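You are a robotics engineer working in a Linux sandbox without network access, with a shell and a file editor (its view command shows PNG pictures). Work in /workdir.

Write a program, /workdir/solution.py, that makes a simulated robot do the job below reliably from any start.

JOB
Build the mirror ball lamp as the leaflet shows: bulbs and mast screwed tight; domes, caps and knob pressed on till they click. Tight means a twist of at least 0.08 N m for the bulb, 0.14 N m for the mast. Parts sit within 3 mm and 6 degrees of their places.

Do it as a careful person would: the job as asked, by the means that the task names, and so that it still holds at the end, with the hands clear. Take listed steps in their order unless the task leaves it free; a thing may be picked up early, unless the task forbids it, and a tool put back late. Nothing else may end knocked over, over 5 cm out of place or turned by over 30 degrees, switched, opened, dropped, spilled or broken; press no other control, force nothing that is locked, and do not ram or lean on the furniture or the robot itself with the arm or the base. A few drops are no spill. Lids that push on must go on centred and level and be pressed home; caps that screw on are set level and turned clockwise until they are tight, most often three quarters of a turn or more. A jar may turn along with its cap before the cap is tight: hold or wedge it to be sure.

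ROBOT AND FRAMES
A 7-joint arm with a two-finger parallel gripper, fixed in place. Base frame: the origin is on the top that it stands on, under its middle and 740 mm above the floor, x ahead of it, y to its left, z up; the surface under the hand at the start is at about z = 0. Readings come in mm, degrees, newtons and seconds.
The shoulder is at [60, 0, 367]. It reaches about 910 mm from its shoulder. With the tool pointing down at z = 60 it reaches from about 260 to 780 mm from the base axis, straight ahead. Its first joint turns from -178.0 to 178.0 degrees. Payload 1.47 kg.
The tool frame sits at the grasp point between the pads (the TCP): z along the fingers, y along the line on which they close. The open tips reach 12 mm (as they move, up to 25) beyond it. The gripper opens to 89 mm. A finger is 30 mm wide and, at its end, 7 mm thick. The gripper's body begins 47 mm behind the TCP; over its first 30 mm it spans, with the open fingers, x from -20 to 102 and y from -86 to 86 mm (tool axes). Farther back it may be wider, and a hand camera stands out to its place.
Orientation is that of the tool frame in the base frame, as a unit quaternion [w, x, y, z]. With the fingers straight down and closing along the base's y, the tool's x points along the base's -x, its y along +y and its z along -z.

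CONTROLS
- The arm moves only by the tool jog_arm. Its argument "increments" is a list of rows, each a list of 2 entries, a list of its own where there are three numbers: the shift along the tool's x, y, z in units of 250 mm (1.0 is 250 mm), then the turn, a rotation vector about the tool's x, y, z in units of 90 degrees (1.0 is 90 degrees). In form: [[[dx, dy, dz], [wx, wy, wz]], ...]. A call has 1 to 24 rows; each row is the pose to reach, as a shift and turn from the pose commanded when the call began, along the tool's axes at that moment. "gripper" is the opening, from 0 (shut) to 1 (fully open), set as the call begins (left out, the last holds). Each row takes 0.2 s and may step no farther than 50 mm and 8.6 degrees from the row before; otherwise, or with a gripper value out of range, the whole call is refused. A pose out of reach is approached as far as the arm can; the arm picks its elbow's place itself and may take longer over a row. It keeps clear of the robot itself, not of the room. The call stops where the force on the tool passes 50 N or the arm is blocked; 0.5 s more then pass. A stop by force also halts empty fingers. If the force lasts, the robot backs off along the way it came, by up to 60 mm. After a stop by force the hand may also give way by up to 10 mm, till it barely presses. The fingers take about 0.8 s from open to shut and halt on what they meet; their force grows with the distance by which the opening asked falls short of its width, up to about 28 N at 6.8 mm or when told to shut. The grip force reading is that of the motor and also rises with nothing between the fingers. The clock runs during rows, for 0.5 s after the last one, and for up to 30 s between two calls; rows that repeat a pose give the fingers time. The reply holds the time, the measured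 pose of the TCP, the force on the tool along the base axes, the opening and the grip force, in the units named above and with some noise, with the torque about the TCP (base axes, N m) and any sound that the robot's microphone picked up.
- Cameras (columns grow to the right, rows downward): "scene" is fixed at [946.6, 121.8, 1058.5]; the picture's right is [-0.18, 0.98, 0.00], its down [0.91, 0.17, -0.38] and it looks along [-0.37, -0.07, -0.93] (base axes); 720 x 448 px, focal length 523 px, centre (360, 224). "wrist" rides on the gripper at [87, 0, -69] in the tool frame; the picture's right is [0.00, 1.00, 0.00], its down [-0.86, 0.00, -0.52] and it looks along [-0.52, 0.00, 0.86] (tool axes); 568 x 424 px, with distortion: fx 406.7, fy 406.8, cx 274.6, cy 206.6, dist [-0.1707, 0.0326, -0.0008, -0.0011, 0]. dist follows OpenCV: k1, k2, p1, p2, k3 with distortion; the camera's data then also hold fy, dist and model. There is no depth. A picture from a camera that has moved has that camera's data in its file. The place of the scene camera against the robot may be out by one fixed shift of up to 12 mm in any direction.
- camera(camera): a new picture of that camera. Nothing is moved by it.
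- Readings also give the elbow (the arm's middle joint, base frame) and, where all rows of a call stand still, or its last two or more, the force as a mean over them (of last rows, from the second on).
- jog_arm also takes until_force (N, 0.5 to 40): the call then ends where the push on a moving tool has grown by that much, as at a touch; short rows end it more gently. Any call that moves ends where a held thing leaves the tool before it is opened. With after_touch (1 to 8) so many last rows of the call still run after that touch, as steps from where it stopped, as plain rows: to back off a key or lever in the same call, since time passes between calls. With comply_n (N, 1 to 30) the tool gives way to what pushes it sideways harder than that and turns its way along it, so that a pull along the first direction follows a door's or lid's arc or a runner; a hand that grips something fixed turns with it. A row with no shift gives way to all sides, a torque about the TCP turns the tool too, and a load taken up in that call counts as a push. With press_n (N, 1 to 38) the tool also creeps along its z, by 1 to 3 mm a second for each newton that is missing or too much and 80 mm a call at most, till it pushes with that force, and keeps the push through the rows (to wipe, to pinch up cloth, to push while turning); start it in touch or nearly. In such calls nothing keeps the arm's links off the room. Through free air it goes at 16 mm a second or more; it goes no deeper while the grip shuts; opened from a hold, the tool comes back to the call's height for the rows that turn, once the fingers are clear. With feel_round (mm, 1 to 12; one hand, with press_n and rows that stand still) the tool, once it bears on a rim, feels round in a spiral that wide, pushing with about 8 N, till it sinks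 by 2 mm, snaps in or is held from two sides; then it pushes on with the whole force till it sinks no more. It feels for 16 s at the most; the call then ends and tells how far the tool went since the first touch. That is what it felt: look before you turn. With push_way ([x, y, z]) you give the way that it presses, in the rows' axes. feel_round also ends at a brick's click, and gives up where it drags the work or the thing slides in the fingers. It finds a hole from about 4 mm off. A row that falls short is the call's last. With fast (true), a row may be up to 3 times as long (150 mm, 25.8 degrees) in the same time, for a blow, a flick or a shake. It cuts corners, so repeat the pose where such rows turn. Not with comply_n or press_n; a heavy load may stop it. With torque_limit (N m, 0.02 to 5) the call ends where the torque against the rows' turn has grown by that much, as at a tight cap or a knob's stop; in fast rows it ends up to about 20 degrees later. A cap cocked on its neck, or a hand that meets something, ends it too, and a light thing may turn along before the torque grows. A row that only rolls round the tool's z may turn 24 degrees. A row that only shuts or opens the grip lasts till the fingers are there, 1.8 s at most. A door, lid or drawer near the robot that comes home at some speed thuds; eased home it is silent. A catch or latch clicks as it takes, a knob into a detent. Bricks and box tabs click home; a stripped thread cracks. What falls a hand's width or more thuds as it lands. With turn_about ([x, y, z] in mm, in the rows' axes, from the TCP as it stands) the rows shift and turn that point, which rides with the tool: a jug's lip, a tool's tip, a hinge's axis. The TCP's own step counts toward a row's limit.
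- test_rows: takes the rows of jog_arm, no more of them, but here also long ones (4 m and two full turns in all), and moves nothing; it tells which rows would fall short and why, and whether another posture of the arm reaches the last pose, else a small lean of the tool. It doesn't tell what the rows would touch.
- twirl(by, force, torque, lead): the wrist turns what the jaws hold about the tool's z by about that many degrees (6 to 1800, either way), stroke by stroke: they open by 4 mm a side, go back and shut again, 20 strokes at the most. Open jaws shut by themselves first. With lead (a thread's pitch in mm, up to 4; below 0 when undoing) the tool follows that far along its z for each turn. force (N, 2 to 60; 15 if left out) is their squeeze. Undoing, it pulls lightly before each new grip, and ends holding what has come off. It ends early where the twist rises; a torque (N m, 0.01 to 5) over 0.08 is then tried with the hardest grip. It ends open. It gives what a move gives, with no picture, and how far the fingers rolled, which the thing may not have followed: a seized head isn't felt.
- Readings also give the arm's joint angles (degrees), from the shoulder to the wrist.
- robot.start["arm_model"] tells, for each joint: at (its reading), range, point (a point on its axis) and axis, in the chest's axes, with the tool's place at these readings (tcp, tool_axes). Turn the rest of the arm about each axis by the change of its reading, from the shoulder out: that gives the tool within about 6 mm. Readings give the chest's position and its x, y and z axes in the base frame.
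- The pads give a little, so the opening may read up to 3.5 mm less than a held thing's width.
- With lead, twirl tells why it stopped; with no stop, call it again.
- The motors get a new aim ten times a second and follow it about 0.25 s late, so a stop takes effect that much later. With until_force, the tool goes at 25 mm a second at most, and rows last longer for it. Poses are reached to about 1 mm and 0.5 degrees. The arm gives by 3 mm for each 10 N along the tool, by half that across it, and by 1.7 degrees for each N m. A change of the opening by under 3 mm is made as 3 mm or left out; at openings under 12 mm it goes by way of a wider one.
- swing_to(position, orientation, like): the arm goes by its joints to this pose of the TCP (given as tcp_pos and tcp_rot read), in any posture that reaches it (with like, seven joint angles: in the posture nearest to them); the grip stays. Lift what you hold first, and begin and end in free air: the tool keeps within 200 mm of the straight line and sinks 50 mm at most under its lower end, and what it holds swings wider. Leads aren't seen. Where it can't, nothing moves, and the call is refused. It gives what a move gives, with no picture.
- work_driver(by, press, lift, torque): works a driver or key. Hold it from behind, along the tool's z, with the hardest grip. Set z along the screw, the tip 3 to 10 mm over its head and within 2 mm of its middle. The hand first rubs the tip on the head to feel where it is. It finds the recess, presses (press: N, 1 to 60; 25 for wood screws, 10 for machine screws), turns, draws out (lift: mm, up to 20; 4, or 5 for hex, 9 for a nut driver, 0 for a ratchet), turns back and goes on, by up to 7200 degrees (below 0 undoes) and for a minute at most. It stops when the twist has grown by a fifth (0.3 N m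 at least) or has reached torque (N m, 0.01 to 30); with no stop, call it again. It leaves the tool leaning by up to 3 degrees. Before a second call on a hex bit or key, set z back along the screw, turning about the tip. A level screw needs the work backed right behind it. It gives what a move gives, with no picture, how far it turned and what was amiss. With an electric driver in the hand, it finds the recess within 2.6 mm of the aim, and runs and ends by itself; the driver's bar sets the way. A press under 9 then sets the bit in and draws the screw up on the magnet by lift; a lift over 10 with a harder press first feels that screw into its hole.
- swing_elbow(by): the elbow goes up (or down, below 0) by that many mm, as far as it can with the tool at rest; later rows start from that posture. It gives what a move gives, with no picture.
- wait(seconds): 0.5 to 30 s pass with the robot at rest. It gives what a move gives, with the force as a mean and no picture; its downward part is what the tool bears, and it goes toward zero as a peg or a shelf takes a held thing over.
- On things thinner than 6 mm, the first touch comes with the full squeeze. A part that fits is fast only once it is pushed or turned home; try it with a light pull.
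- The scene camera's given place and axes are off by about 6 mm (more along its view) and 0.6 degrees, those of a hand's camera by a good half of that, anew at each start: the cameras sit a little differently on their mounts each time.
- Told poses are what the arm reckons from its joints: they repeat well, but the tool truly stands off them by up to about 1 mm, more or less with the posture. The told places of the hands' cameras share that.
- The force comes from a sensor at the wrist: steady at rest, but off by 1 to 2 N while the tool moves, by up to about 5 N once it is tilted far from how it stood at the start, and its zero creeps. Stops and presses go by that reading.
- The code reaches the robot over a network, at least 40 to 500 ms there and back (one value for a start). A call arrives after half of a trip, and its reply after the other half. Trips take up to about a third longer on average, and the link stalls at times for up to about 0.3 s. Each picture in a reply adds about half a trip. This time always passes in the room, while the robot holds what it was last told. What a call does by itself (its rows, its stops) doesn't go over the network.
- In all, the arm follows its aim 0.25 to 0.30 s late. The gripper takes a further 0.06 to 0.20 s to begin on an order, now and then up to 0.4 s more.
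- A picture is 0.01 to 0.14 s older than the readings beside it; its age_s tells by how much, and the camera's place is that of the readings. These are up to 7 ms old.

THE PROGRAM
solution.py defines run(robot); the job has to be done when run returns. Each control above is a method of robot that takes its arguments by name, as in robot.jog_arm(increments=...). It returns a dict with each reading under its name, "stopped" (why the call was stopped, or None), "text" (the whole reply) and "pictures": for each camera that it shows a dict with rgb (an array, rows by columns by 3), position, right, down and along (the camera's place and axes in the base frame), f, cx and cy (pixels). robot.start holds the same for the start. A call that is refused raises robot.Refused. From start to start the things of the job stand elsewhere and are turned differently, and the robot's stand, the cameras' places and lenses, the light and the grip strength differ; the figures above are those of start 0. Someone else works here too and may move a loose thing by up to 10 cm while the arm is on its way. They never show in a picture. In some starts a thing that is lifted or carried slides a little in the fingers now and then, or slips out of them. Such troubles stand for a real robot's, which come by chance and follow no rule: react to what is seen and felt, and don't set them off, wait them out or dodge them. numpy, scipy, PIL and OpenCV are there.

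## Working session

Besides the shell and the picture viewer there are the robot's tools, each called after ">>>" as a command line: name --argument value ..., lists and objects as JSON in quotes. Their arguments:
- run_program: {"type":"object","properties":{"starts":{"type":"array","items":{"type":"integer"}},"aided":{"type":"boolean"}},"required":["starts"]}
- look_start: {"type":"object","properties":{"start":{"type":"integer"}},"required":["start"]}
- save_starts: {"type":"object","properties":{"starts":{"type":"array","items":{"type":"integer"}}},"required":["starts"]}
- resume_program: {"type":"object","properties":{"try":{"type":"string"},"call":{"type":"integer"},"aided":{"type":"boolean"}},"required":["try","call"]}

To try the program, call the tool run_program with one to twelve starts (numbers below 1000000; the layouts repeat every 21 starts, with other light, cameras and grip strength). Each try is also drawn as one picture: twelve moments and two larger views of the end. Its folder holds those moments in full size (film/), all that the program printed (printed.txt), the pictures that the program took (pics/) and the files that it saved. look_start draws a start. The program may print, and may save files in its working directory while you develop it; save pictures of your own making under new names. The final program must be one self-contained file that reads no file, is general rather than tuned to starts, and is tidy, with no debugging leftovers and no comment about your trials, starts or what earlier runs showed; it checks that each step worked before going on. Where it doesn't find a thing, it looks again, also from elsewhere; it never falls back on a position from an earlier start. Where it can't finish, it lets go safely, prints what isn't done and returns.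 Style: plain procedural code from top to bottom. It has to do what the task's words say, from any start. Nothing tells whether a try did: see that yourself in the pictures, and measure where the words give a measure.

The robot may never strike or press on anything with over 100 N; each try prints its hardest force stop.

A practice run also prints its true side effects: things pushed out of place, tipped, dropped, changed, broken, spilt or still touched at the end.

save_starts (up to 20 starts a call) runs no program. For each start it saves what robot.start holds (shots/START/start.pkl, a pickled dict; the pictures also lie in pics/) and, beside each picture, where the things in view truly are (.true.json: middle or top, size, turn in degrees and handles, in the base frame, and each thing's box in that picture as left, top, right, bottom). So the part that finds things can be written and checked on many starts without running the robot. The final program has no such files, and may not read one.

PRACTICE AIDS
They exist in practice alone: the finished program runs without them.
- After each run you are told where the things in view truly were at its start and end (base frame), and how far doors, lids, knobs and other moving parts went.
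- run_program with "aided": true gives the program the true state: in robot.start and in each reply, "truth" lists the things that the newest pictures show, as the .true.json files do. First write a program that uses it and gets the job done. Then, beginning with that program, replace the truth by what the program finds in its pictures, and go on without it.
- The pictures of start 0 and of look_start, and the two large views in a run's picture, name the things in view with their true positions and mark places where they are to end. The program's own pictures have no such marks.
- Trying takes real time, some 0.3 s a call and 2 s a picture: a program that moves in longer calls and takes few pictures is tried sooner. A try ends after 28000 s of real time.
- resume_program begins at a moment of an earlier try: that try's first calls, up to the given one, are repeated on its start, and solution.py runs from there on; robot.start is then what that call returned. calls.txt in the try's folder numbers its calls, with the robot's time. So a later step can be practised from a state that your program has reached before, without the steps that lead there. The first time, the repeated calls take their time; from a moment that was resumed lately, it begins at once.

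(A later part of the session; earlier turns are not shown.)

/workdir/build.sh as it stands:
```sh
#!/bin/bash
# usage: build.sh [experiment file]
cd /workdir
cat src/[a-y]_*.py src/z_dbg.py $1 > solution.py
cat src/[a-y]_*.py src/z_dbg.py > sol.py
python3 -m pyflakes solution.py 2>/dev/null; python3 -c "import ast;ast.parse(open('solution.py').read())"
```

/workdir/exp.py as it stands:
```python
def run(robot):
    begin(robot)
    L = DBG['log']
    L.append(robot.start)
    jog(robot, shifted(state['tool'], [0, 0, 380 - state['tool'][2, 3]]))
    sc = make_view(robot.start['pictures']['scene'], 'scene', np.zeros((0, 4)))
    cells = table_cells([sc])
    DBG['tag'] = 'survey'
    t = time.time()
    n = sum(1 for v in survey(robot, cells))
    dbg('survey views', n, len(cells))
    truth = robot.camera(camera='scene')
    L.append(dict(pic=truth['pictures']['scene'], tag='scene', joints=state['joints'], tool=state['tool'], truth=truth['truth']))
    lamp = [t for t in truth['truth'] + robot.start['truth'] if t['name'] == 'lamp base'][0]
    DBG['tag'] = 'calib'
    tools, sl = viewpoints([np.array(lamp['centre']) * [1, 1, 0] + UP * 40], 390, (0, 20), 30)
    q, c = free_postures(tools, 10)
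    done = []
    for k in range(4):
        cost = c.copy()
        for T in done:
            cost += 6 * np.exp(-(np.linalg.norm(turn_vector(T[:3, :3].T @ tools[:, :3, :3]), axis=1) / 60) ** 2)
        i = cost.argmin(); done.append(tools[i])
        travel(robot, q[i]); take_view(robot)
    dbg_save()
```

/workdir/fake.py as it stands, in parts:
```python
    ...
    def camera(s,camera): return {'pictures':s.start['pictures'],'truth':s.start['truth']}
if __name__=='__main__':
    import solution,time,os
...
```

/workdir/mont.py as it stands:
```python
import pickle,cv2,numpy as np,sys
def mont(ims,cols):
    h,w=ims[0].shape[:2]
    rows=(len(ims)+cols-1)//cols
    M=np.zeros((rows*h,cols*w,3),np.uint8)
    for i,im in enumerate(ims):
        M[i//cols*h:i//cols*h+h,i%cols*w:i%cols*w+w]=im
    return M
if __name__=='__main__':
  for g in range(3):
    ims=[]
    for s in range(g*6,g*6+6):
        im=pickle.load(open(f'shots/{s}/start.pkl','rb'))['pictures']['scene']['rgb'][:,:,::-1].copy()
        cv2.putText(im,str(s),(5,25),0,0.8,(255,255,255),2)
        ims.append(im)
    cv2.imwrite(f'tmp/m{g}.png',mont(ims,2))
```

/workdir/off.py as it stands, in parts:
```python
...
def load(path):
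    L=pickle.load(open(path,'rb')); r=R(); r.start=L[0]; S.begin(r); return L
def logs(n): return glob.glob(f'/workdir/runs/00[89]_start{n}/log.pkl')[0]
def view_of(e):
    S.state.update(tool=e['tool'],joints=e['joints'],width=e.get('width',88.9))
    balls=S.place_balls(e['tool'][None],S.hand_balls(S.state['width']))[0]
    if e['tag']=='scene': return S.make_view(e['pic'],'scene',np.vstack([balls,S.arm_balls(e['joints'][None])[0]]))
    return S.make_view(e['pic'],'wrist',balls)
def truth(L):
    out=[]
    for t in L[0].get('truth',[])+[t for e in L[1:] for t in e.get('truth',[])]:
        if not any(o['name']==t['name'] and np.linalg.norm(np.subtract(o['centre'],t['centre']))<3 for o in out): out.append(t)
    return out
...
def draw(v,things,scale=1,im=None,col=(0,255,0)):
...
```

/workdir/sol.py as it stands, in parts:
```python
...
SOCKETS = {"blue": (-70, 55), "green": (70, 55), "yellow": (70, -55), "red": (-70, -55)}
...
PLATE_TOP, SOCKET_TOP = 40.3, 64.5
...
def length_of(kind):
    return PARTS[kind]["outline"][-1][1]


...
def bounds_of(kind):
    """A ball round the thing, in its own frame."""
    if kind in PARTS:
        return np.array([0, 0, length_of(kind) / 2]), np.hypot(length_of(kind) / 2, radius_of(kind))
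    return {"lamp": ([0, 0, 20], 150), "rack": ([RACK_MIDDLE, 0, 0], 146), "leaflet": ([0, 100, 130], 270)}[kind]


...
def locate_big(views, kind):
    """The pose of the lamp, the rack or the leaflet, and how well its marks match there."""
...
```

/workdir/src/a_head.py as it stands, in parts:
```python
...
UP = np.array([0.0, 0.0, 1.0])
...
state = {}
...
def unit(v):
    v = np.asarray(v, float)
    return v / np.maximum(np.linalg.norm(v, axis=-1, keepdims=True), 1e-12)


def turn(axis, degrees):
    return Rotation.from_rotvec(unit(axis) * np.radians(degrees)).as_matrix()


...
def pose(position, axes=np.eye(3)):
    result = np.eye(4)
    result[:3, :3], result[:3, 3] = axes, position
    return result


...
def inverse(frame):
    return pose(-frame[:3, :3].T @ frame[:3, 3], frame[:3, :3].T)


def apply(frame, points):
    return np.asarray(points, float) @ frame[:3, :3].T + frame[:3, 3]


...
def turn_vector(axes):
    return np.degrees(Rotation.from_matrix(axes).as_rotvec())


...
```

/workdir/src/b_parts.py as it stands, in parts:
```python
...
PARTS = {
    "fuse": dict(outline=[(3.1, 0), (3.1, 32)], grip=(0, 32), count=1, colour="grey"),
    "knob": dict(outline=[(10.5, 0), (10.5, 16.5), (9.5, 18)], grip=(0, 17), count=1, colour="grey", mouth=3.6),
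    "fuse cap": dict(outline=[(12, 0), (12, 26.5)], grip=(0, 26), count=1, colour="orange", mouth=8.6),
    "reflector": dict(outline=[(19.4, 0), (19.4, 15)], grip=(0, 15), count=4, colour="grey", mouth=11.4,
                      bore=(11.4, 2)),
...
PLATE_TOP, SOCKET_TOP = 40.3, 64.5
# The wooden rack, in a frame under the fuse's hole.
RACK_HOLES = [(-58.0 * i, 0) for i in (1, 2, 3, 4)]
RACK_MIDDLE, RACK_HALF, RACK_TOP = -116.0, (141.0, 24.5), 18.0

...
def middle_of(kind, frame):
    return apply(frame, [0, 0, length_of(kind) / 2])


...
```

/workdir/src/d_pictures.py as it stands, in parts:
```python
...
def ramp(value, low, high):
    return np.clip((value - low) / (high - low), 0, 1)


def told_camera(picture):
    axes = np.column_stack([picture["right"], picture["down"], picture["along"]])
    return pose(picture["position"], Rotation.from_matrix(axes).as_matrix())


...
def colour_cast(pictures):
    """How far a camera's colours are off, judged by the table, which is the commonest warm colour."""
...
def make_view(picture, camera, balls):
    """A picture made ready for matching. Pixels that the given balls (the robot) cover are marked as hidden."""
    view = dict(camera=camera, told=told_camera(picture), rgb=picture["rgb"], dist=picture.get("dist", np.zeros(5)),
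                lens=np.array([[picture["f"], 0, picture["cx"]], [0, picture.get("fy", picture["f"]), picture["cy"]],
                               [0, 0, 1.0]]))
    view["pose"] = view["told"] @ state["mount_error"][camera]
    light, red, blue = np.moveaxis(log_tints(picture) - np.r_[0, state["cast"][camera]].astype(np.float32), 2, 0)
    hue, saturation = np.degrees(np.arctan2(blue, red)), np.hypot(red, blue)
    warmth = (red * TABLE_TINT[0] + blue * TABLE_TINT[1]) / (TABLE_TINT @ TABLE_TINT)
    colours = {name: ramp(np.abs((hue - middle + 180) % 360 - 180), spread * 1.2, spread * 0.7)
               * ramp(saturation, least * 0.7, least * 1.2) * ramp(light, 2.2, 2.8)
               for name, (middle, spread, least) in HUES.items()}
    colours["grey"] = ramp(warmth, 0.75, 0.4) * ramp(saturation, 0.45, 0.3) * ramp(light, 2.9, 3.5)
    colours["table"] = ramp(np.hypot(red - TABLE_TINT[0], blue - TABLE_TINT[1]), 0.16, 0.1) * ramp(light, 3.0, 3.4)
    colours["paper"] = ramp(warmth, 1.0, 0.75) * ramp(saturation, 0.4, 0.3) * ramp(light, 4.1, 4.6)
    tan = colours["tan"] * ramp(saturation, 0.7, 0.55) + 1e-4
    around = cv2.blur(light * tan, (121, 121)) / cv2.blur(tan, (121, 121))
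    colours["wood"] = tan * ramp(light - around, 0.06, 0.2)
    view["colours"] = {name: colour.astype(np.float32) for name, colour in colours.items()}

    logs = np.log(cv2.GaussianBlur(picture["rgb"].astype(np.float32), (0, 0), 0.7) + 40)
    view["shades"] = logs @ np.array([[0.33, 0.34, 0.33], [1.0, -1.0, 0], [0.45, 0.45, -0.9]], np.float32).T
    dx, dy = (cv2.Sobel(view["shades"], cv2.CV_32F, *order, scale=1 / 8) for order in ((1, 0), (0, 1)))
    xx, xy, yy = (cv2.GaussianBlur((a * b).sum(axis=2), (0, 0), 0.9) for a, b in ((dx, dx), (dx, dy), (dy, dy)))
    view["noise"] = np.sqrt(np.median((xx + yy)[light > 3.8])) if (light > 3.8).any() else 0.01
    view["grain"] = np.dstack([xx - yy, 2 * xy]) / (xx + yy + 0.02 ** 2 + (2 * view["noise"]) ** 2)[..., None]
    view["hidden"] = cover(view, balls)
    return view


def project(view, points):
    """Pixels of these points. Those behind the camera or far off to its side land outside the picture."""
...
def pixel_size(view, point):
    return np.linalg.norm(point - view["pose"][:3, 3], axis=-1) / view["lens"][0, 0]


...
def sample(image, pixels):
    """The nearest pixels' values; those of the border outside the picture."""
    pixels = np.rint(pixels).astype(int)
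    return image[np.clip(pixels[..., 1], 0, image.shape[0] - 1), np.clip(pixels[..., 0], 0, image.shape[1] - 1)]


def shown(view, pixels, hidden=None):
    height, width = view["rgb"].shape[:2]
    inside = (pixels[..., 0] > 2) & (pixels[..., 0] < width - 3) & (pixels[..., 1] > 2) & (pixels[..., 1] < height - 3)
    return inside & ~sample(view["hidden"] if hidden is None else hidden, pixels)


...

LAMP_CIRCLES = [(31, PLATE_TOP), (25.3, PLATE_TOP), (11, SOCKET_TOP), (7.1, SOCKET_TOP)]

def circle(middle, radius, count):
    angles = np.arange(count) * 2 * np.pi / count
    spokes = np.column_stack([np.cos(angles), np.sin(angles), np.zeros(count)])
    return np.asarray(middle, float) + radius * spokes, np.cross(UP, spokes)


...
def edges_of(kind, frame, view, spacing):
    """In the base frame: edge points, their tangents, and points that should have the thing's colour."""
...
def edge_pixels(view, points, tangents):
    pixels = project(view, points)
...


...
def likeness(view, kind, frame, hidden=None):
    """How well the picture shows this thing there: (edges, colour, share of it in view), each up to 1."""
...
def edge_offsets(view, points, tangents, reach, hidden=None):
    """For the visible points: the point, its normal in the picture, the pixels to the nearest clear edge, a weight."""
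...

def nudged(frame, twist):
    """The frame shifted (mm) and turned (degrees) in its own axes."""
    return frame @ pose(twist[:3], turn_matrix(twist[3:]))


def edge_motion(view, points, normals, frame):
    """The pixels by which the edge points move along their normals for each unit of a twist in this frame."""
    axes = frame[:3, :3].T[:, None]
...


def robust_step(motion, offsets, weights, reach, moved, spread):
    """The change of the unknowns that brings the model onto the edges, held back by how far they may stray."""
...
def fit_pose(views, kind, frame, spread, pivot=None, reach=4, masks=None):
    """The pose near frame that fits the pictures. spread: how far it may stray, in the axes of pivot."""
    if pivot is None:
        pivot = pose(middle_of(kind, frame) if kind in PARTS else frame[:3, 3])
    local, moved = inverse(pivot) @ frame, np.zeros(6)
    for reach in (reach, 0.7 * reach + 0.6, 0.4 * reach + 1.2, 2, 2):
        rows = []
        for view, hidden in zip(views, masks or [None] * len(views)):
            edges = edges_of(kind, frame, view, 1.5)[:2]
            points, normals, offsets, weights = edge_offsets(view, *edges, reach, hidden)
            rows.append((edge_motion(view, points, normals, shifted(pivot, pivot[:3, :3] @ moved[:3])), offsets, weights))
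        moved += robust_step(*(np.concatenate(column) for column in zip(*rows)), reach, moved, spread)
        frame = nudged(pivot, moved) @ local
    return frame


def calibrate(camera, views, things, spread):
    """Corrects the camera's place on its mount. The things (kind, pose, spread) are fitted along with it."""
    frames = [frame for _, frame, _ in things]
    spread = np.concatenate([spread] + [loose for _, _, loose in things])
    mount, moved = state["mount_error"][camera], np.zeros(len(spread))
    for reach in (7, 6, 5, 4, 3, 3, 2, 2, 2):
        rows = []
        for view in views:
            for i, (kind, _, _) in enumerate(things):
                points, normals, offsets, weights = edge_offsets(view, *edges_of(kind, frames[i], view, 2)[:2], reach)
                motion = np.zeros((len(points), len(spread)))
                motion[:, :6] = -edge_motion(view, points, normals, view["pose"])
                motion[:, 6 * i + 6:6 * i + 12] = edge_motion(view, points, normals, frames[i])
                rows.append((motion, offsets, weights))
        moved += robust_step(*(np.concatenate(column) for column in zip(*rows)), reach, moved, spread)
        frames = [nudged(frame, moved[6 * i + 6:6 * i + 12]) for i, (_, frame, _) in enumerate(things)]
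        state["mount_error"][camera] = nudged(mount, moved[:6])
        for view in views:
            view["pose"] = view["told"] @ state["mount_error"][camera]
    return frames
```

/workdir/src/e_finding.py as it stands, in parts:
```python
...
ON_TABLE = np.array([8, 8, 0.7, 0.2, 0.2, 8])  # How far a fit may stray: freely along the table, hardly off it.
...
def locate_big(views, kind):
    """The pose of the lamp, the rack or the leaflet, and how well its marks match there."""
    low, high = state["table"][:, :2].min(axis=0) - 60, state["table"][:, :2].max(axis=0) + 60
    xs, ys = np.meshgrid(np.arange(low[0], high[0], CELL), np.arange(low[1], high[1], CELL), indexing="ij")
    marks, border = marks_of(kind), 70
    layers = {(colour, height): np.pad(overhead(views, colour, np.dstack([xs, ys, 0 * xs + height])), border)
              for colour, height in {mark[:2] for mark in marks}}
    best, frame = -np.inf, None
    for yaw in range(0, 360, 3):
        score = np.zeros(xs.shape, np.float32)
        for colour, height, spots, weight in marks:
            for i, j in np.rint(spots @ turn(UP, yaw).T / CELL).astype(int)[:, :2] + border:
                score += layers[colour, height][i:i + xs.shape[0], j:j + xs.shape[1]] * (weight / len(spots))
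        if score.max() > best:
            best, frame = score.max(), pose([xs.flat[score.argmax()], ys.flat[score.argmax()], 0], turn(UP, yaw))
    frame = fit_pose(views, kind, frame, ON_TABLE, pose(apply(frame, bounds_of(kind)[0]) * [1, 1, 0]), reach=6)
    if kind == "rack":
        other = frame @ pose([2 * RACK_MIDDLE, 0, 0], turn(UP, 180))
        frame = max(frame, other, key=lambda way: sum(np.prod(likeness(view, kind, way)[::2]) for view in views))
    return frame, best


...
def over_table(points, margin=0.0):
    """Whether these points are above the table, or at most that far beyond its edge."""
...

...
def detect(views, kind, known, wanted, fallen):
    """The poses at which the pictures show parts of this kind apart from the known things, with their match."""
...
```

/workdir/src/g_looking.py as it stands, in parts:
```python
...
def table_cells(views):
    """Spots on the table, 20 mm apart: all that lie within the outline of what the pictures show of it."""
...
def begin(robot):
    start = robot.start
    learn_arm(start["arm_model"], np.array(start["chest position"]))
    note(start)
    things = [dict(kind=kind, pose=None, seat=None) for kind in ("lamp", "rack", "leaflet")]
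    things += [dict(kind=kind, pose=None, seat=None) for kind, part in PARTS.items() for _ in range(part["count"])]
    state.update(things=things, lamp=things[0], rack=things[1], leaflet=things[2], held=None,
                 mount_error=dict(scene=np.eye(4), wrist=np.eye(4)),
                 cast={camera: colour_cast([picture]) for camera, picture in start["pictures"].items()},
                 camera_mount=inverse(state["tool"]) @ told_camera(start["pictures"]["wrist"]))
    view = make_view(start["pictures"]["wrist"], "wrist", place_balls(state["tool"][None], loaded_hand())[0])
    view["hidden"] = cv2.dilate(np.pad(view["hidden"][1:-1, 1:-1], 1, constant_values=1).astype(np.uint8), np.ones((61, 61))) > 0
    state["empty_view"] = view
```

```bash
cd /workdir && python3 - <<'E'
p='src/d_pictures.py'; s=open(p).read()
s=s.replace('''def nudged(frame, twist):''','''def ring_offsets(view, frame, reach, hidden):
    """The same for the middle lines of the lamp's coloured rings, which can be told from much farther off."""
    rows = []
    for colour, spot in SOCKETS.items():
        points, tangents = circle((*spot, PLATE_TOP), 28.15, 60)
        points = apply(frame, points)
        pixels, normals = edge_pixels(view, points, tangents @ frame[:3, :3].T)
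        seen = shown(view, pixels, hidden)
        half_band = 2.85 / pixel_size(view, points[0])
        steps = np.linspace(-1, 1, 41) * (reach + half_band + 1)
        band = sample(view["colours"][colour], pixels[seen, None] + normals[seen, None] * steps[:, None])
        width = band.sum(axis=1) * (steps[1] - steps[0]) / (2 * half_band)
        rows.append((points[seen], normals[seen], band @ steps / (band.sum(axis=1) + 1e-6),
                     ramp(width, 0.3, 0.7) * ramp(width, 2.0, 1.6)))
    return [np.concatenate(column) for column in zip(*rows)]


def offsets_of(view, kind, frame, reach, hidden=None):
    if kind == "lamp" and reach > 3:
        return ring_offsets(view, frame, reach, hidden)
    return edge_offsets(view, *edges_of(kind, frame, view, 1.5)[:2], reach, hidden)


def nudged(frame, twist):''')
s=s.replace('''            edges = edges_of(kind, frame, view, 1.5)[:2]
            points, normals, offsets, weights = edge_offsets(view, *edges, reach, hidden)
''','''            points, normals, offsets, weights = offsets_of(view, kind, frame, reach, hidden)
''')
i=s.index('def calibrate(')
s=s[:i]+'''def calibrate(views, lamp):
    """Corrects the place of the hand's camera on its mount, from pictures of the lamp. Gives the lamp's pose."""
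    spread = np.array([4, 4, 4, 0.6, 0.6, 0.6, 10, 10, 1, 0.15, 0.15, 4])
    first_mount, first_lamp, moved = state["camera_mount"], lamp, np.zeros(12)
    for reach in (14, 12, 9, 6, 4, 2.5, 2, 2):
        rows = []
        for view in views:
            points, normals, offsets, weights = offsets_of(view, "lamp", lamp, reach)
            motion = [-edge_motion(view, points, normals, view["pose"]), edge_motion(view, points, normals, lamp)]
            rows.append((np.hstack(motion), offsets, weights))
        moved += robust_step(*(np.concatenate(column) for column in zip(*rows)), reach, moved, spread)
        state["camera_mount"], lamp = nudged(first_mount, moved[:6]), nudged(first_lamp, moved[6:])
        for view in views:
            view["pose"] = view["tool"] @ state["camera_mount"]
    return lamp


'''
s=s.replace('''    view = dict(camera=camera, told=told_camera(picture), rgb=picture["rgb"], dist=picture.get("dist", np.zeros(5)),
''','''    view = dict(pose=told_camera(picture), rgb=picture["rgb"], dist=picture.get("dist", np.zeros(5)),
''')
s=s.replace('''    view["pose"] = view["told"] @ state["mount_error"][camera]
    light,''','''    if camera == "wrist":
        view["tool"] = view["pose"] @ inverse(state["told_mount"])
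        view["pose"] = view["tool"] @ state["camera_mount"]
    light,''')
open(p,'w').write(s)
p='src/g_looking.py'; s=open(p).read()
s=s.replace('''                 mount_error=dict(scene=np.eye(4), wrist=np.eye(4)),
''','')
s=s.replace('''                 camera_mount=inverse(state["tool"]) @ told_camera(start["pictures"]["wrist"]))
''','''                 told_mount=inverse(state["tool"]) @ told_camera(start["pictures"]["wrist"]))
    state["camera_mount"] = state["told_mount"]
''')
open(p,'w').write(s)
E
./build.sh exp.py
cat > t_big.py <<'E'
from off import *
FUSE={5:(680,116),10:(276,-594),18:(700,170),20:(615,-325)}
for n in map(int,sys.argv[1:]):
    L=load(logs(n)); t0=time.time()
    S.state['cast']['wrist']=S.colour_cast([e['pic'] for e in L[1:] if e['tag']=='survey'])
    V=[view_of(e) for e in L[1:] if e['tag']=='survey']; C=[view_of(e) for e in L[1:] if e['tag']=='calib']
    sc=view_of([e for e in L[1:] if e['tag']=='scene'][0])
    S.state['table']=S.table_cells(V+[sc]); t1=time.time()
    out={}
    out['lamp']=S.locate_big(V,'lamp')
    tr=truth(L); lamp=[t for t in tr if t['name']=='lamp base'][0]; fu=FUSE.get(n) or [t for t in tr if t['name']=='fuse'][0]['centre'][:2]
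    e0=out['lamp'][0][:2,3]-lamp['centre'][:2]
    T=S.calibrate(V+C,out['lamp'][0])
    for k in('rack','leaflet'):
        out[k]=S.locate_big(V+C+([sc] if k=='leaflet' else []),k)
    m=S.inverse(S.state['told_mount'])@S.state['camera_mount']
    res=np.concatenate([o[w>.5] for v in C for _,_,o,w in [S.offsets_of(v,'lamp',T,2)]])
    print(n,'sc',[round(float(out[k][1]),2) for k in out],'err',e0.round(1),'cal',(T[:3,3]-[*lamp['centre'][:2],0]).round(1),'yaw',round(np.degrees(np.arctan2(T[1,0],T[0,0]))-lamp['yaw'],1),'fuse',S.apply(S.inverse(out['rack'][0]),[*fu,0])[:2].round(1),'mount',m[:3,3].round(1),S.turn_vector(m[:3,:3]).round(2),'res',res.std().round(2),flush=True)
    out['lamp']=(T,0)
    pickle.dump((out,S.state['camera_mount'],S.state['table']),open(f'tmp/big{n}.pkl','wb'))
    cv2.imwrite(f'tmp/big{n}.png',draw(sc,[(k,out[k][0]) for k in out],col=(0,0,255)))
E
(python3 t_big.py 0 1 2 3 4 5 6 7 8 9 > tmp/a.txt & python3 t_big.py 10 12 13 14 15 16 17 18 19 20 > tmp/b.txt; wait) ; cat tmp/a.txt tmp/b.txt
```

```text
0 sc [0.5, 0.85, 0.67] err [-4.1  2.7] cal [-1.   0.1 -0.7] yaw 0.3 fuse [ 3.3 -1. ] mount [ 2.6  0.3 -1.9] [ 0.04  0.21 -0.18] res 0.49
1 sc [0.93, 0.81, 0.82] err [-0.9  1.5] cal [-0.6  0.7 -0.1] yaw -0.0 fuse [ 3.2 -1.3] mount [-2.4 -0.1  1.4] [-0.15  0.37 -0.16] res 0.47
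2 sc [0.89, 0.78, 0.81] err [ 0.7 -1.1] cal [ 1.4  0.1 -0.3] yaw -0.4 fuse [2.6 0. ] mount [0.5 0.8 3.7] [0.31 0.02 0.07] res 0.45
3 sc [0.66, 0.55, 0.8] err [-0.2 -7.2] cal [-1.5 -0.5 -0.2] yaw 0.3 fuse [ 2.8 -1.9] mount [ 2.4  1.6 -0.7] [-0.1   0.54  0.31] res 0.77
4 sc [0.8, 0.87, 0.92] err [ 4.2 -2. ] cal [-0.2  0.  -0.4] yaw 0.4 fuse [ 2.3 -2.4] mount [ 0.4 -4.4 -4.3] [ 0.16 -0.17 -0.43] res 0.59
5 sc [0.95, 0.83, 0.9] err [ 1.5 -1. ] cal [-0.9 -0.9  0.1] yaw 0.0 fuse [4.1 0.2] mount [-1.4 -1.9 -0.5] [0.03 0.04 0.06] res 0.47
6 sc [0.98, 0.63, 0.87] err [-0.2 -1.3] cal [-0.8 -0.6  0.1] yaw -0.0 fuse [ 3.3 -0.8] mount [-0.2  1.1 -0.3] [ 0.35  0.02 -0.35] res 0.58
7 sc [0.84, 0.75, 0.7] err [1.  1.3] cal [ 0.2 -0.1 -0. ] yaw 0.4 fuse [2.8 0. ] mount [-2.2 -0.1  5.9] [-0.17  0.1  -0.29] res 0.51
8 sc [0.79, 0.74, 0.83] err [ 1.8 -0.7] cal [-0.1  0.3 -0.1] yaw 0.1 fuse [ 3.3 -1.3] mount [-0.2  1.  -1.6] [-0.16 -0.09 -0.27] res 0.45
9 sc [0.75, 0.88, 0.79] err [-1.7 -0.7] cal [-1.2 -0.5  0.1] yaw -0.1 fuse [ 4.4 -0.4] mount [-1.5  0.5  5.6] [0.18 0.12 0.14] res 0.48
10 sc [0.74, 0.94, 0.71] err [-0.7 -5. ] cal [-0.3 -0.1 -0.4] yaw -0.0 fuse [3.5 0.2] mount [ 3.3  0.8 -6. ] [-0.11  0.1   0.02] res 0.42
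12 sc [0.87, 0.84, 0.78] err [ 2.7 -4.8] cal [ 0.2 -0.8 -0.5] yaw -0.4 fuse [2.9 0.2] mount [ 0.5 -2.6 -0. ] [ 0.21 -0.44 -0.13] res 0.45
13 sc [0.91, 0.85, 0.92] err [-0.2  4.3] cal [ 0.7  0.7 -0.3] yaw -0.0 fuse [ 2.2 -0.3] mount [-0.   2.5  0.3] [-0.01 -0.31 -0.13] res 0.46
14 sc [0.81, 0.82, 0.74] err [-4.5 -2. ] cal [ 0.6  0.9 -1.2] yaw 0.1 fuse [ 2.2 -1. ] mount [4.2 3.2 0.7] [ 0.03  0.15 -0.1 ] res 0.51
15 sc [0.98, 0.82, 0.72] err [0.2 3. ] cal [-0.2  0.6 -0.3] yaw 0.0 fuse [ 3.3 -1.1] mount [-2.   2.2 -2.2] [ 0.05  0.01 -0.  ] res 0.48
16 sc [0.71, 0.76, 0.91] err [-3.3  2.4] cal [-0.7  0.4 -1. ] yaw -0.3 fuse [ 2.9 -0.7] mount [ 1.4  4.6 -4.8] [ 0.12 -0.13  0.15] res 0.45
17 sc [0.66, 0.79, 0.78] err [-0.2  5.4] cal [-0.5  0.3 -0.2] yaw -0.0 fuse [ 3.2 -0.6] mount [-2.9  2.5 -2.9] [-0.   -0.23 -0.02] res 0.36
18 sc [0.72, 0.89, 0.85] err [-0.7 -0.3] cal [-0.3  0.7 -0.2] yaw 0.1 fuse [ 2.9 -1.1] mount [-0.9  0.9  5.6] [-0.08  0.03  0.16] res 0.58
19 sc [0.79, 0.86, 0.76] err [ 1.2 -0.6] cal [-0.2 -1.2 -0.3] yaw -0.4 fuse [3.7 0.5] mount [1.1 2.2 2.7] [0.09 0.16 0.04] res 0.47
20 sc [0.79, 0.95, 0.78] err [-1.2  2.3] cal [-1.3  1.5  0.2] yaw -0.1 fuse [ 4.4 -2. ] mount [0.9 0.9 0.1] [ 0.17  0.04 -0.38] res 0.52
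```

```bash
cd /workdir && cat > tmp/v5.py <<'E'
import sys; sys.path.insert(0,'.')
from off import *
ims=[cv2.imread(f'tmp/big{n}.png') for n in (0,3,7,10,14,15)]
A=mont(ims,3); A=cv2.resize(A,None,fx=.8,fy=.8,interpolation=cv2.INTER_AREA)
strips=[]
for n in (1,4,9,20):
    L=load(logs(n)); out,S.state['camera_mount'],_=pickle.load(open(f'tmp/big{n}.pkl','rb'))
    V=[view_of(e) for e in L[1:] if e['tag']!='scene']
    T=out['rack'][0]; v=max(V,key=lambda v:np.prod(S.likeness(v,'rack',T)))
    xs,ys=np.meshgrid(np.arange(-280,65.6,.4),np.arange(-40,40,.4))
    p=S.project(v,S.apply(T,np.dstack([xs,ys,0*xs+18]))).astype(np.float32)
    im=cv2.remap(v['rgb'][:,:,::-1].copy(),p[...,0],p[...,1],cv2.INTER_CUBIC)
    for x,y in S.RACK_HOLES+[(0,0)]: cv2.circle(im,(int((x+280)/.4),100),int(7.6/.4),(0,0,255),1)
    cv2.rectangle(im,(int((-116-141+280)/.4),int((40-24.5)/.4)),(int((-116+141+280)/.4),int((40+24.5)/.4)),(0,0,255),1)
    strips.append(im[:,:864])
cv2.imwrite('tmp/o.png',np.vstack([A,mont(strips,2)]))
E
python3 tmp/v5.py
cat > tmp/t2.py <<'E'
import sys; sys.path.insert(0,'.')
from off import *
# radius / height bias of each lamp circle
rows={}
for n in (1,2,4,5,6,7,8,9,10,12,13,15,17,19):
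    L=load(logs(n)); out,S.state['camera_mount'],_=pickle.load(open(f'tmp/big{n}.pkl','rb')); T=out['lamp'][0]
    for v in [view_of(e) for e in L[1:] if e['tag']=='calib']:
        for c,(x,y) in S.SOCKETS.items():
            for r,h in S.LAMP_CIRCLES:
                P,t=S.circle((x,y,h),r,60); P=S.apply(T,P); t=t@T[:3,:3].T
                p,nr,o,w=S.edge_offsets(v,P,t,2)
                if len(p)<40: continue
                loc=S.apply(S.inverse(T),p); rad=S.unit((loc-[x,y,h]))@T[:3,:3].T
                J=np.stack([((S.project(v,p+.1*d)-S.project(v,p))*nr).sum(1)/.1 for d in(rad,S.UP,T[:3,0],T[:3,1])],1)
                rows.setdefault((c,r),[]).append((J[w>.5],o[w>.5]))
for k,R_ in rows.items():
    J=np.vstack([a for a,b in R_]); o=np.concatenate([b for a,b in R_]); s=np.linalg.lstsq(J,o,rcond=None)[0]
    print(k,'dr dz dx dy',s.round(2),'res',(o-J@s).std().round(2),len(o))
E
python3 tmp/t2.py
```

```text
('blue', 31) dr dz dx dy [ 0.36 -0.05 -0.03  0.02] res 0.28 3310
('blue', 25.3) dr dz dx dy [-0.4  -0.31  0.02  0.1 ] res 0.48 3326
('blue', 11) dr dz dx dy [ 0.31 -0.06  0.04 -0.03] res 0.25 3360
('blue', 7.1) dr dz dx dy [-0.23 -0.69 -0.03  0.06] res 0.3 3352
('green', 31) dr dz dx dy [ 0.26 -0.01  0.02  0.05] res 0.29 3321
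('green', 25.3) dr dz dx dy [-0.29 -0.28  0.01  0.01] res 0.42 3334
('green', 11) dr dz dx dy [ 0.27 -0.1  -0.01  0.  ] res 0.29 3354
('green', 7.1) dr dz dx dy [-0.17 -0.65 -0.03  0.1 ] res 0.34 3360
('yellow', 31) dr dz dx dy [ 0.3   0.19 -0.    0.03] res 0.25 3335
('yellow', 25.3) dr dz dx dy [-0.36 -0.32  0.02 -0.03] res 0.36 3316
('yellow', 11) dr dz dx dy [ 0.24 -0.16 -0.03  0.04] res 0.28 3359
('yellow', 7.1) dr dz dx dy [-0.18 -0.76 -0.01  0.  ] res 0.35 3360
('red', 31) dr dz dx dy [0.34 0.18 0.01 0.04] res 0.26 3359
('red', 25.3) dr dz dx dy [-0.4  -0.16  0.   -0.06] res 0.42 3348
('red', 11) dr dz dx dy [ 0.28 -0.1   0.01  0.06] res 0.28 3360
('red', 7.1) dr dz dx dy [-0.21 -0.69 -0.02 -0.03] res 0.36 3360
```

View /workdir/tmp/o.png

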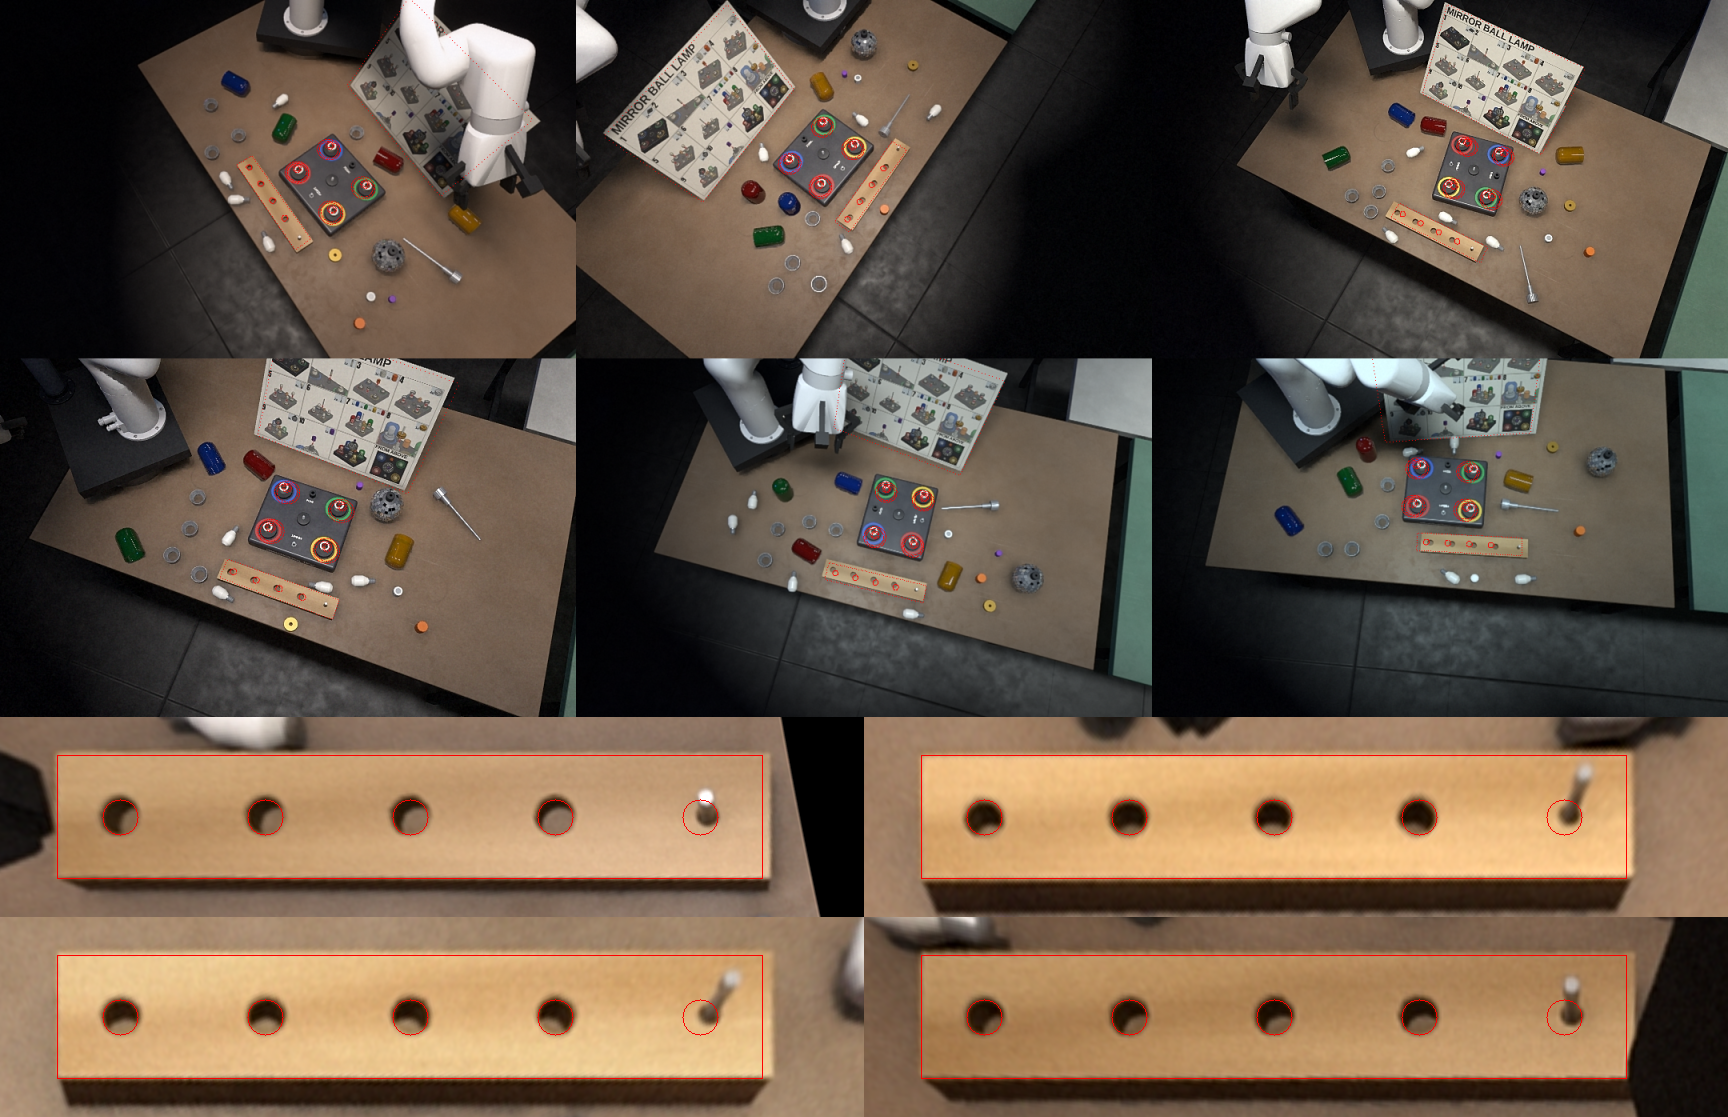

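```bash
cd /workdir && python3 - <<'E'
p='src/b_parts.py'; s=open(p).read()
s=s.replace('RACK_HOLES = [(-58.0 * i, 0) for i in (1, 2, 3, 4)]','RACK_HOLES = [(-61 - 58.0 * i, 0) for i in range(4)]').replace('-116.0, (141.0, 24.5), 18.0','-117.5, (142.5, 25.0), 18.0')
open(p,'w').write(s)
p='src/d_pictures.py'; s=open(p).read()
s=s.replace('[(31, PLATE_TOP), (25.3, PLATE_TOP), (11, SOCKET_TOP), (7.1, SOCKET_TOP)]','[(31.15, PLATE_TOP), (25.1, PLATE_TOP), (11.15, SOCKET_TOP), (7, SOCKET_TOP - 0.7)]')
open(p,'w').write(s)
p='src/e_finding.py'; s=open(p).read()
s=s.replace('''    frame = fit_pose(views, kind, frame, ON_TABLE, pose(apply(frame, bounds_of(kind)[0]) * [1, 1, 0]), reach=6)
    if kind == "rack":
        other = frame @ pose([2 * RACK_MIDDLE, 0, 0], turn(UP, 180))
        frame = max(frame, other, key=lambda way: sum(np.prod(likeness(view, kind, way)[::2]) for view in views))
    return frame, best
''','''    ways = [frame, frame @ pose([2 * RACK_MIDDLE, 0, 0], turn(UP, 180))] if kind == "rack" else [frame]
    ways = [fit_pose(views, kind, way, ON_TABLE, pose(apply(way, bounds_of(kind)[0]) * [1, 1, 0]), 6) for way in ways]
    return max(ways, key=lambda way: sum(np.prod(likeness(view, kind, way)[::2]) for view in views)), best
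''')
open(p,'w').write(s)
E
./build.sh exp.py
(python3 t_big.py 0 1 2 3 4 5 6 7 8 9 > tmp/a.txt & python3 t_big.py 10 12 13 14 15 16 17 18 19 20 > tmp/b.txt; wait) ; cat tmp/a.txt tmp/b.txt | sed 's/.*fuse/fuse/; s/mount.*res/res/' | tr '\n' ';'
cat > t_det.py <<'E'
from off import *
NAMES={'mirror ball':'ball','speed knob':'knob','tip cap':'top cap'}
ORDER=['blue dome','green dome','yellow dome','red dome','ball','fuse cap','collar','top cap','mast','bulb','reflector','knob']
for n in map(int,sys.argv[1:]):
    L=load(logs(n)); t0=time.time()
    S.state['cast']['wrist']=S.colour_cast([e['pic'] for e in L[1:] if e['tag']=='survey'])
    out,S.state['camera_mount'],S.state['table']=pickle.load(open(f'tmp/big{n}.pkl','rb'))
    V=[view_of(e) for e in L[1:] if e['tag']!='scene']
    known=[dict(kind=k,pose=out[k][0]) for k in out]; tr=truth(L); txt=[]
    for kind in ORDER:
        F=S.detect(V,kind,known,lambda p:S.over_table(p,35),False); c=S.PARTS[kind]['count']
        s=''
        for T,sc in F[:c]:
            known.append(dict(kind=kind,pose=T)); m=S.middle_of(kind,T)
            d=[np.linalg.norm(m-t['centre']) for t in tr if NAMES.get(t['name'],t['name'])==kind]
            s+=f'{sc:.2f}'+(f'!{min(d):.0f}' if d and min(d)>2.5 else '')+' '
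        txt.append(kind[:3]+' '+s+('/%.2f'%F[c][1] if len(F)>c else '')+('MISSING' if len(F)<c else ''))
    print(n,'|'.join(txt),'t%.0f'%(time.time()-t0),flush=True)
    pickle.dump(known,open(f'tmp/det{n}.pkl','wb'))
E
echo; (python3 t_det.py 0 1 2 3  > tmp/a.txt & python3 t_det.py 4 12 13 16 > tmp/b.txt; wait) ; cat tmp/a.txt tmp/b.txt
```

```text
fuse [ 0.2 -1.1] res 0.4;fuse [-0.1 -0.6] res 0.36;fuse [-0.6  0.7] res 0.39;fuse [-0.3 -1.3] res 0.61;fuse [-0.7 -1.6] res 0.48;fuse [0.9 0.7] res 0.39;fuse [ 0.1 -0.1] res 0.46;fuse [-0.5  0.4] res 0.4;fuse [-0.  -0.6] res 0.35;fuse [1.  0.1] res 0.39;fuse [0.5 0.6] res 0.36;fuse [-0.1  0.8] res 0.38;fuse [-0.8  0.3] res 0.38;fuse [-0.9 -0.5] res 0.38;fuse [ 0.2 -0.4] res 0.37;fuse [-0.2 -0.2] res 0.35;fuse [0.1 0. ] res 0.28;fuse [-0.3 -0.6] res 0.46;fuse [0.5 1.2] res 0.39;fuse [ 1.3 -1.5] res 0.44;
0 blu 0.66!5 |gre 0.83!3 |yel 0.81!3 |red 0.90 |bal 0.58 /0.22|fus 0.89 /0.24|col 0.89 |top 0.87 /0.14|mas 0.68 /0.45|bul 0.85 0.83 0.81 0.80 /0.51|ref 0.84 0.84 0.84 0.81 /0.33|kno 0.76 /0.34 t73
1 blu 0.87!7 |gre 0.67 /0.39|yel 0.85!8 |red 0.91!3 |bal 0.51 /0.17|fus 0.89 /0.20|col 0.84 |top 0.89 /0.16|mas 0.65 /0.40|bul 0.85 0.84 0.78 0.69 /0.44|ref 0.85 0.85 0.83 0.83 /0.19|kno 0.74 /0.30 t63
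2 blu 0.85 |gre 0.81!3 |yel 0.89 |red 0.88 /0.31|bal 0.58 /0.25|fus 0.89 /0.21|col 0.90 |top 0.86 |mas 0.67 /0.44|bul 0.83 0.82!3 0.80 0.80 |ref 0.88 0.86 0.85 0.84 /0.25|kno 0.69 /0.43 t70
3 blu 0.84!3 |gre 0.90!3 |yel 0.76!4 |red 0.83!3 |bal 0.58 /0.01|fus 0.82 /0.25|col 0.89 |top 0.88 |mas 0.62 /0.44|bul 0.83 0.83 0.78 0.78 |ref 0.85 0.79!3 0.75 0.72!3 /0.29|kno 0.73 /0.43 t72
4 blu 0.63 /0.36|gre 0.76 /0.35|yel 0.76!5 |red 0.85!7 |bal 0.64 /0.18|fus 0.88!3 /0.39|col 0.87 |top 0.82 /0.36|mas 0.65 /0.60|bul 0.84!3 0.80 0.79 0.78 /0.53|ref 0.84 0.82 0.82 0.80 /0.29|kno 0.70 /0.27 t62
12 blu 0.84 |gre 0.88!5 |yel 0.88 |red 0.88 |bal 0.60 /0.25|fus 0.91 /0.22|col 0.93 |top 0.87 /0.17|mas 0.67 /0.62|bul 0.87 0.87 0.79 0.78 /0.64|ref 0.88 0.88 0.84 0.81 /0.32|kno 0.79 /0.37 t57
13 blu 0.88 |gre 0.77 /0.20|yel 0.84!3 |red 0.76 |bal 0.54 /0.20|fus 0.90 /0.28|col 0.90 |top 0.87 /0.15|mas 0.63 /0.34|bul 0.84 0.83 0.80 0.76 |ref 0.86 0.83 0.83 0.81 /0.16|kno 0.73 /0.25 t67
16 blu 0.83 /0.35|gre 0.71 /0.31|yel 0.81 |red 0.92!4 |bal 0.53 /0.33|fus 0.91 /0.13|col 0.93 |top 0.91 /0.12|mas 0.69 /0.35|bul 0.82 0.82 0.79 0.73 /0.55|ref 0.85 0.84 0.82 0.80 /0.27|kno 0.80 /0.37 t49
```

```bash
cd /workdir && cat > tmp/v6.py <<'E'
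import sys; sys.path.insert(0,'.')
from off import *
ims=[]
def crop(v,kind,T,half,out=240):
    c=S.project(v,S.middle_of(kind,T)); k=out/(2*half/S.pixel_size(v,T[:3,3]))
    M=np.array([[k,0,out/2-k*c[0]],[0,k,out/2-k*c[1]]]); im=cv2.warpAffine(v['rgb'][:,:,::-1].copy(),M,(out,out),flags=cv2.INTER_CUBIC)
    for p in S.project(v,S.edges_of(kind,T,v,2)[0]): cv2.circle(im,tuple(np.rint(M@[*p,1]).astype(int).tolist()),0,(0,255,0) if 'green' not in kind else (255,255,255),-1)
    return im
if __name__=='__main__':
  for n,kinds in ((1,['blue dome','yellow dome','green dome','mast','ball']),(4,['red dome','yellow dome','blue dome','mast','ball']),(12,['green dome','mast','bulb'])):
    L=load(logs(n)); out,S.state['camera_mount'],_=pickle.load(open(f'tmp/big{n}.pkl','rb'))
    V=[view_of(e) for e in L[1:] if e['tag']!='scene']; known=pickle.load(open(f'tmp/det{n}.pkl','rb'))
    for t in known:
        if t['kind'] in kinds:
            vs=sorted(V,key=lambda v:-S.likeness(v,t['kind'],t['pose'])[2])[:2]
            ims+=[crop(v,t['kind'],t['pose'],S.length_of(t['kind'])*.5+20) for v in vs]
  cv2.imwrite('tmp/o.png',mont(ims,8))
E
python3 tmp/v6.py; python3 -m cProfile -s tottime t_det.py 16 2>&1 | head -22 | cut -c1-150
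```

```text
16 blu 0.83 /0.35|gre 0.71 /0.31|yel 0.81 |red 0.92!4 |bal 0.53 /0.33|fus 0.91 /0.13|col 0.93 |top 0.91 /0.12|mas 0.69 /0.35|bul 0.82 0.82 0.79 0.73 /
         26621152 function calls (26606147 primitive calls) in 56.376 seconds

   Ordered by: internal time

   ncalls  tottime  percall  cumtime  percall filename:lineno(function)
    29742   12.576    0.000   24.445    0.001 sol.py:539(part_edges)
      187    6.385    0.034   41.025    0.219 sol.py:795(scan)
    61331    5.480    0.000    7.675    0.000 sol.py:469(sample)
   121618    3.446    0.000    5.074    0.000 sol.py:442(project)
  1119293    3.080    0.000    5.463    0.000 _linalg.py:2623(norm)
  1102201    2.734    0.000    8.197    0.000 sol.py:25(unit)
  1324911    2.730    0.000    2.730    0.000 {method 'reduce' of 'numpy.ufunc' objects}
   256342    1.545    0.000    1.863    0.000 _methods.py:98(_clip)
   477814    1.318    0.000    1.318    0.000 {built-in method numpy.array}
    68360    1.149    0.000    3.725    0.000 numeric.py:1556(cross)
   417633    0.918    0.000    1.414    0.000 numeric.py:1420(normalize_axis_tuple)
   205092    0.648    0.000    2.320    0.000 numeric.py:1482(moveaxis)
     3195    0.628    0.000    2.185    0.001 sol.py:629(edge_offsets)
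   121618    0.586    0.000    0.689    0.000 shape_base.py:380(stack)
   210564    0.537    0.000    0.537    0.000 {method 'astype' of 'numpy.ndarray' objects}
   101525    0.489    0.000    0.512    0.000 sol.py:57(apply)
```

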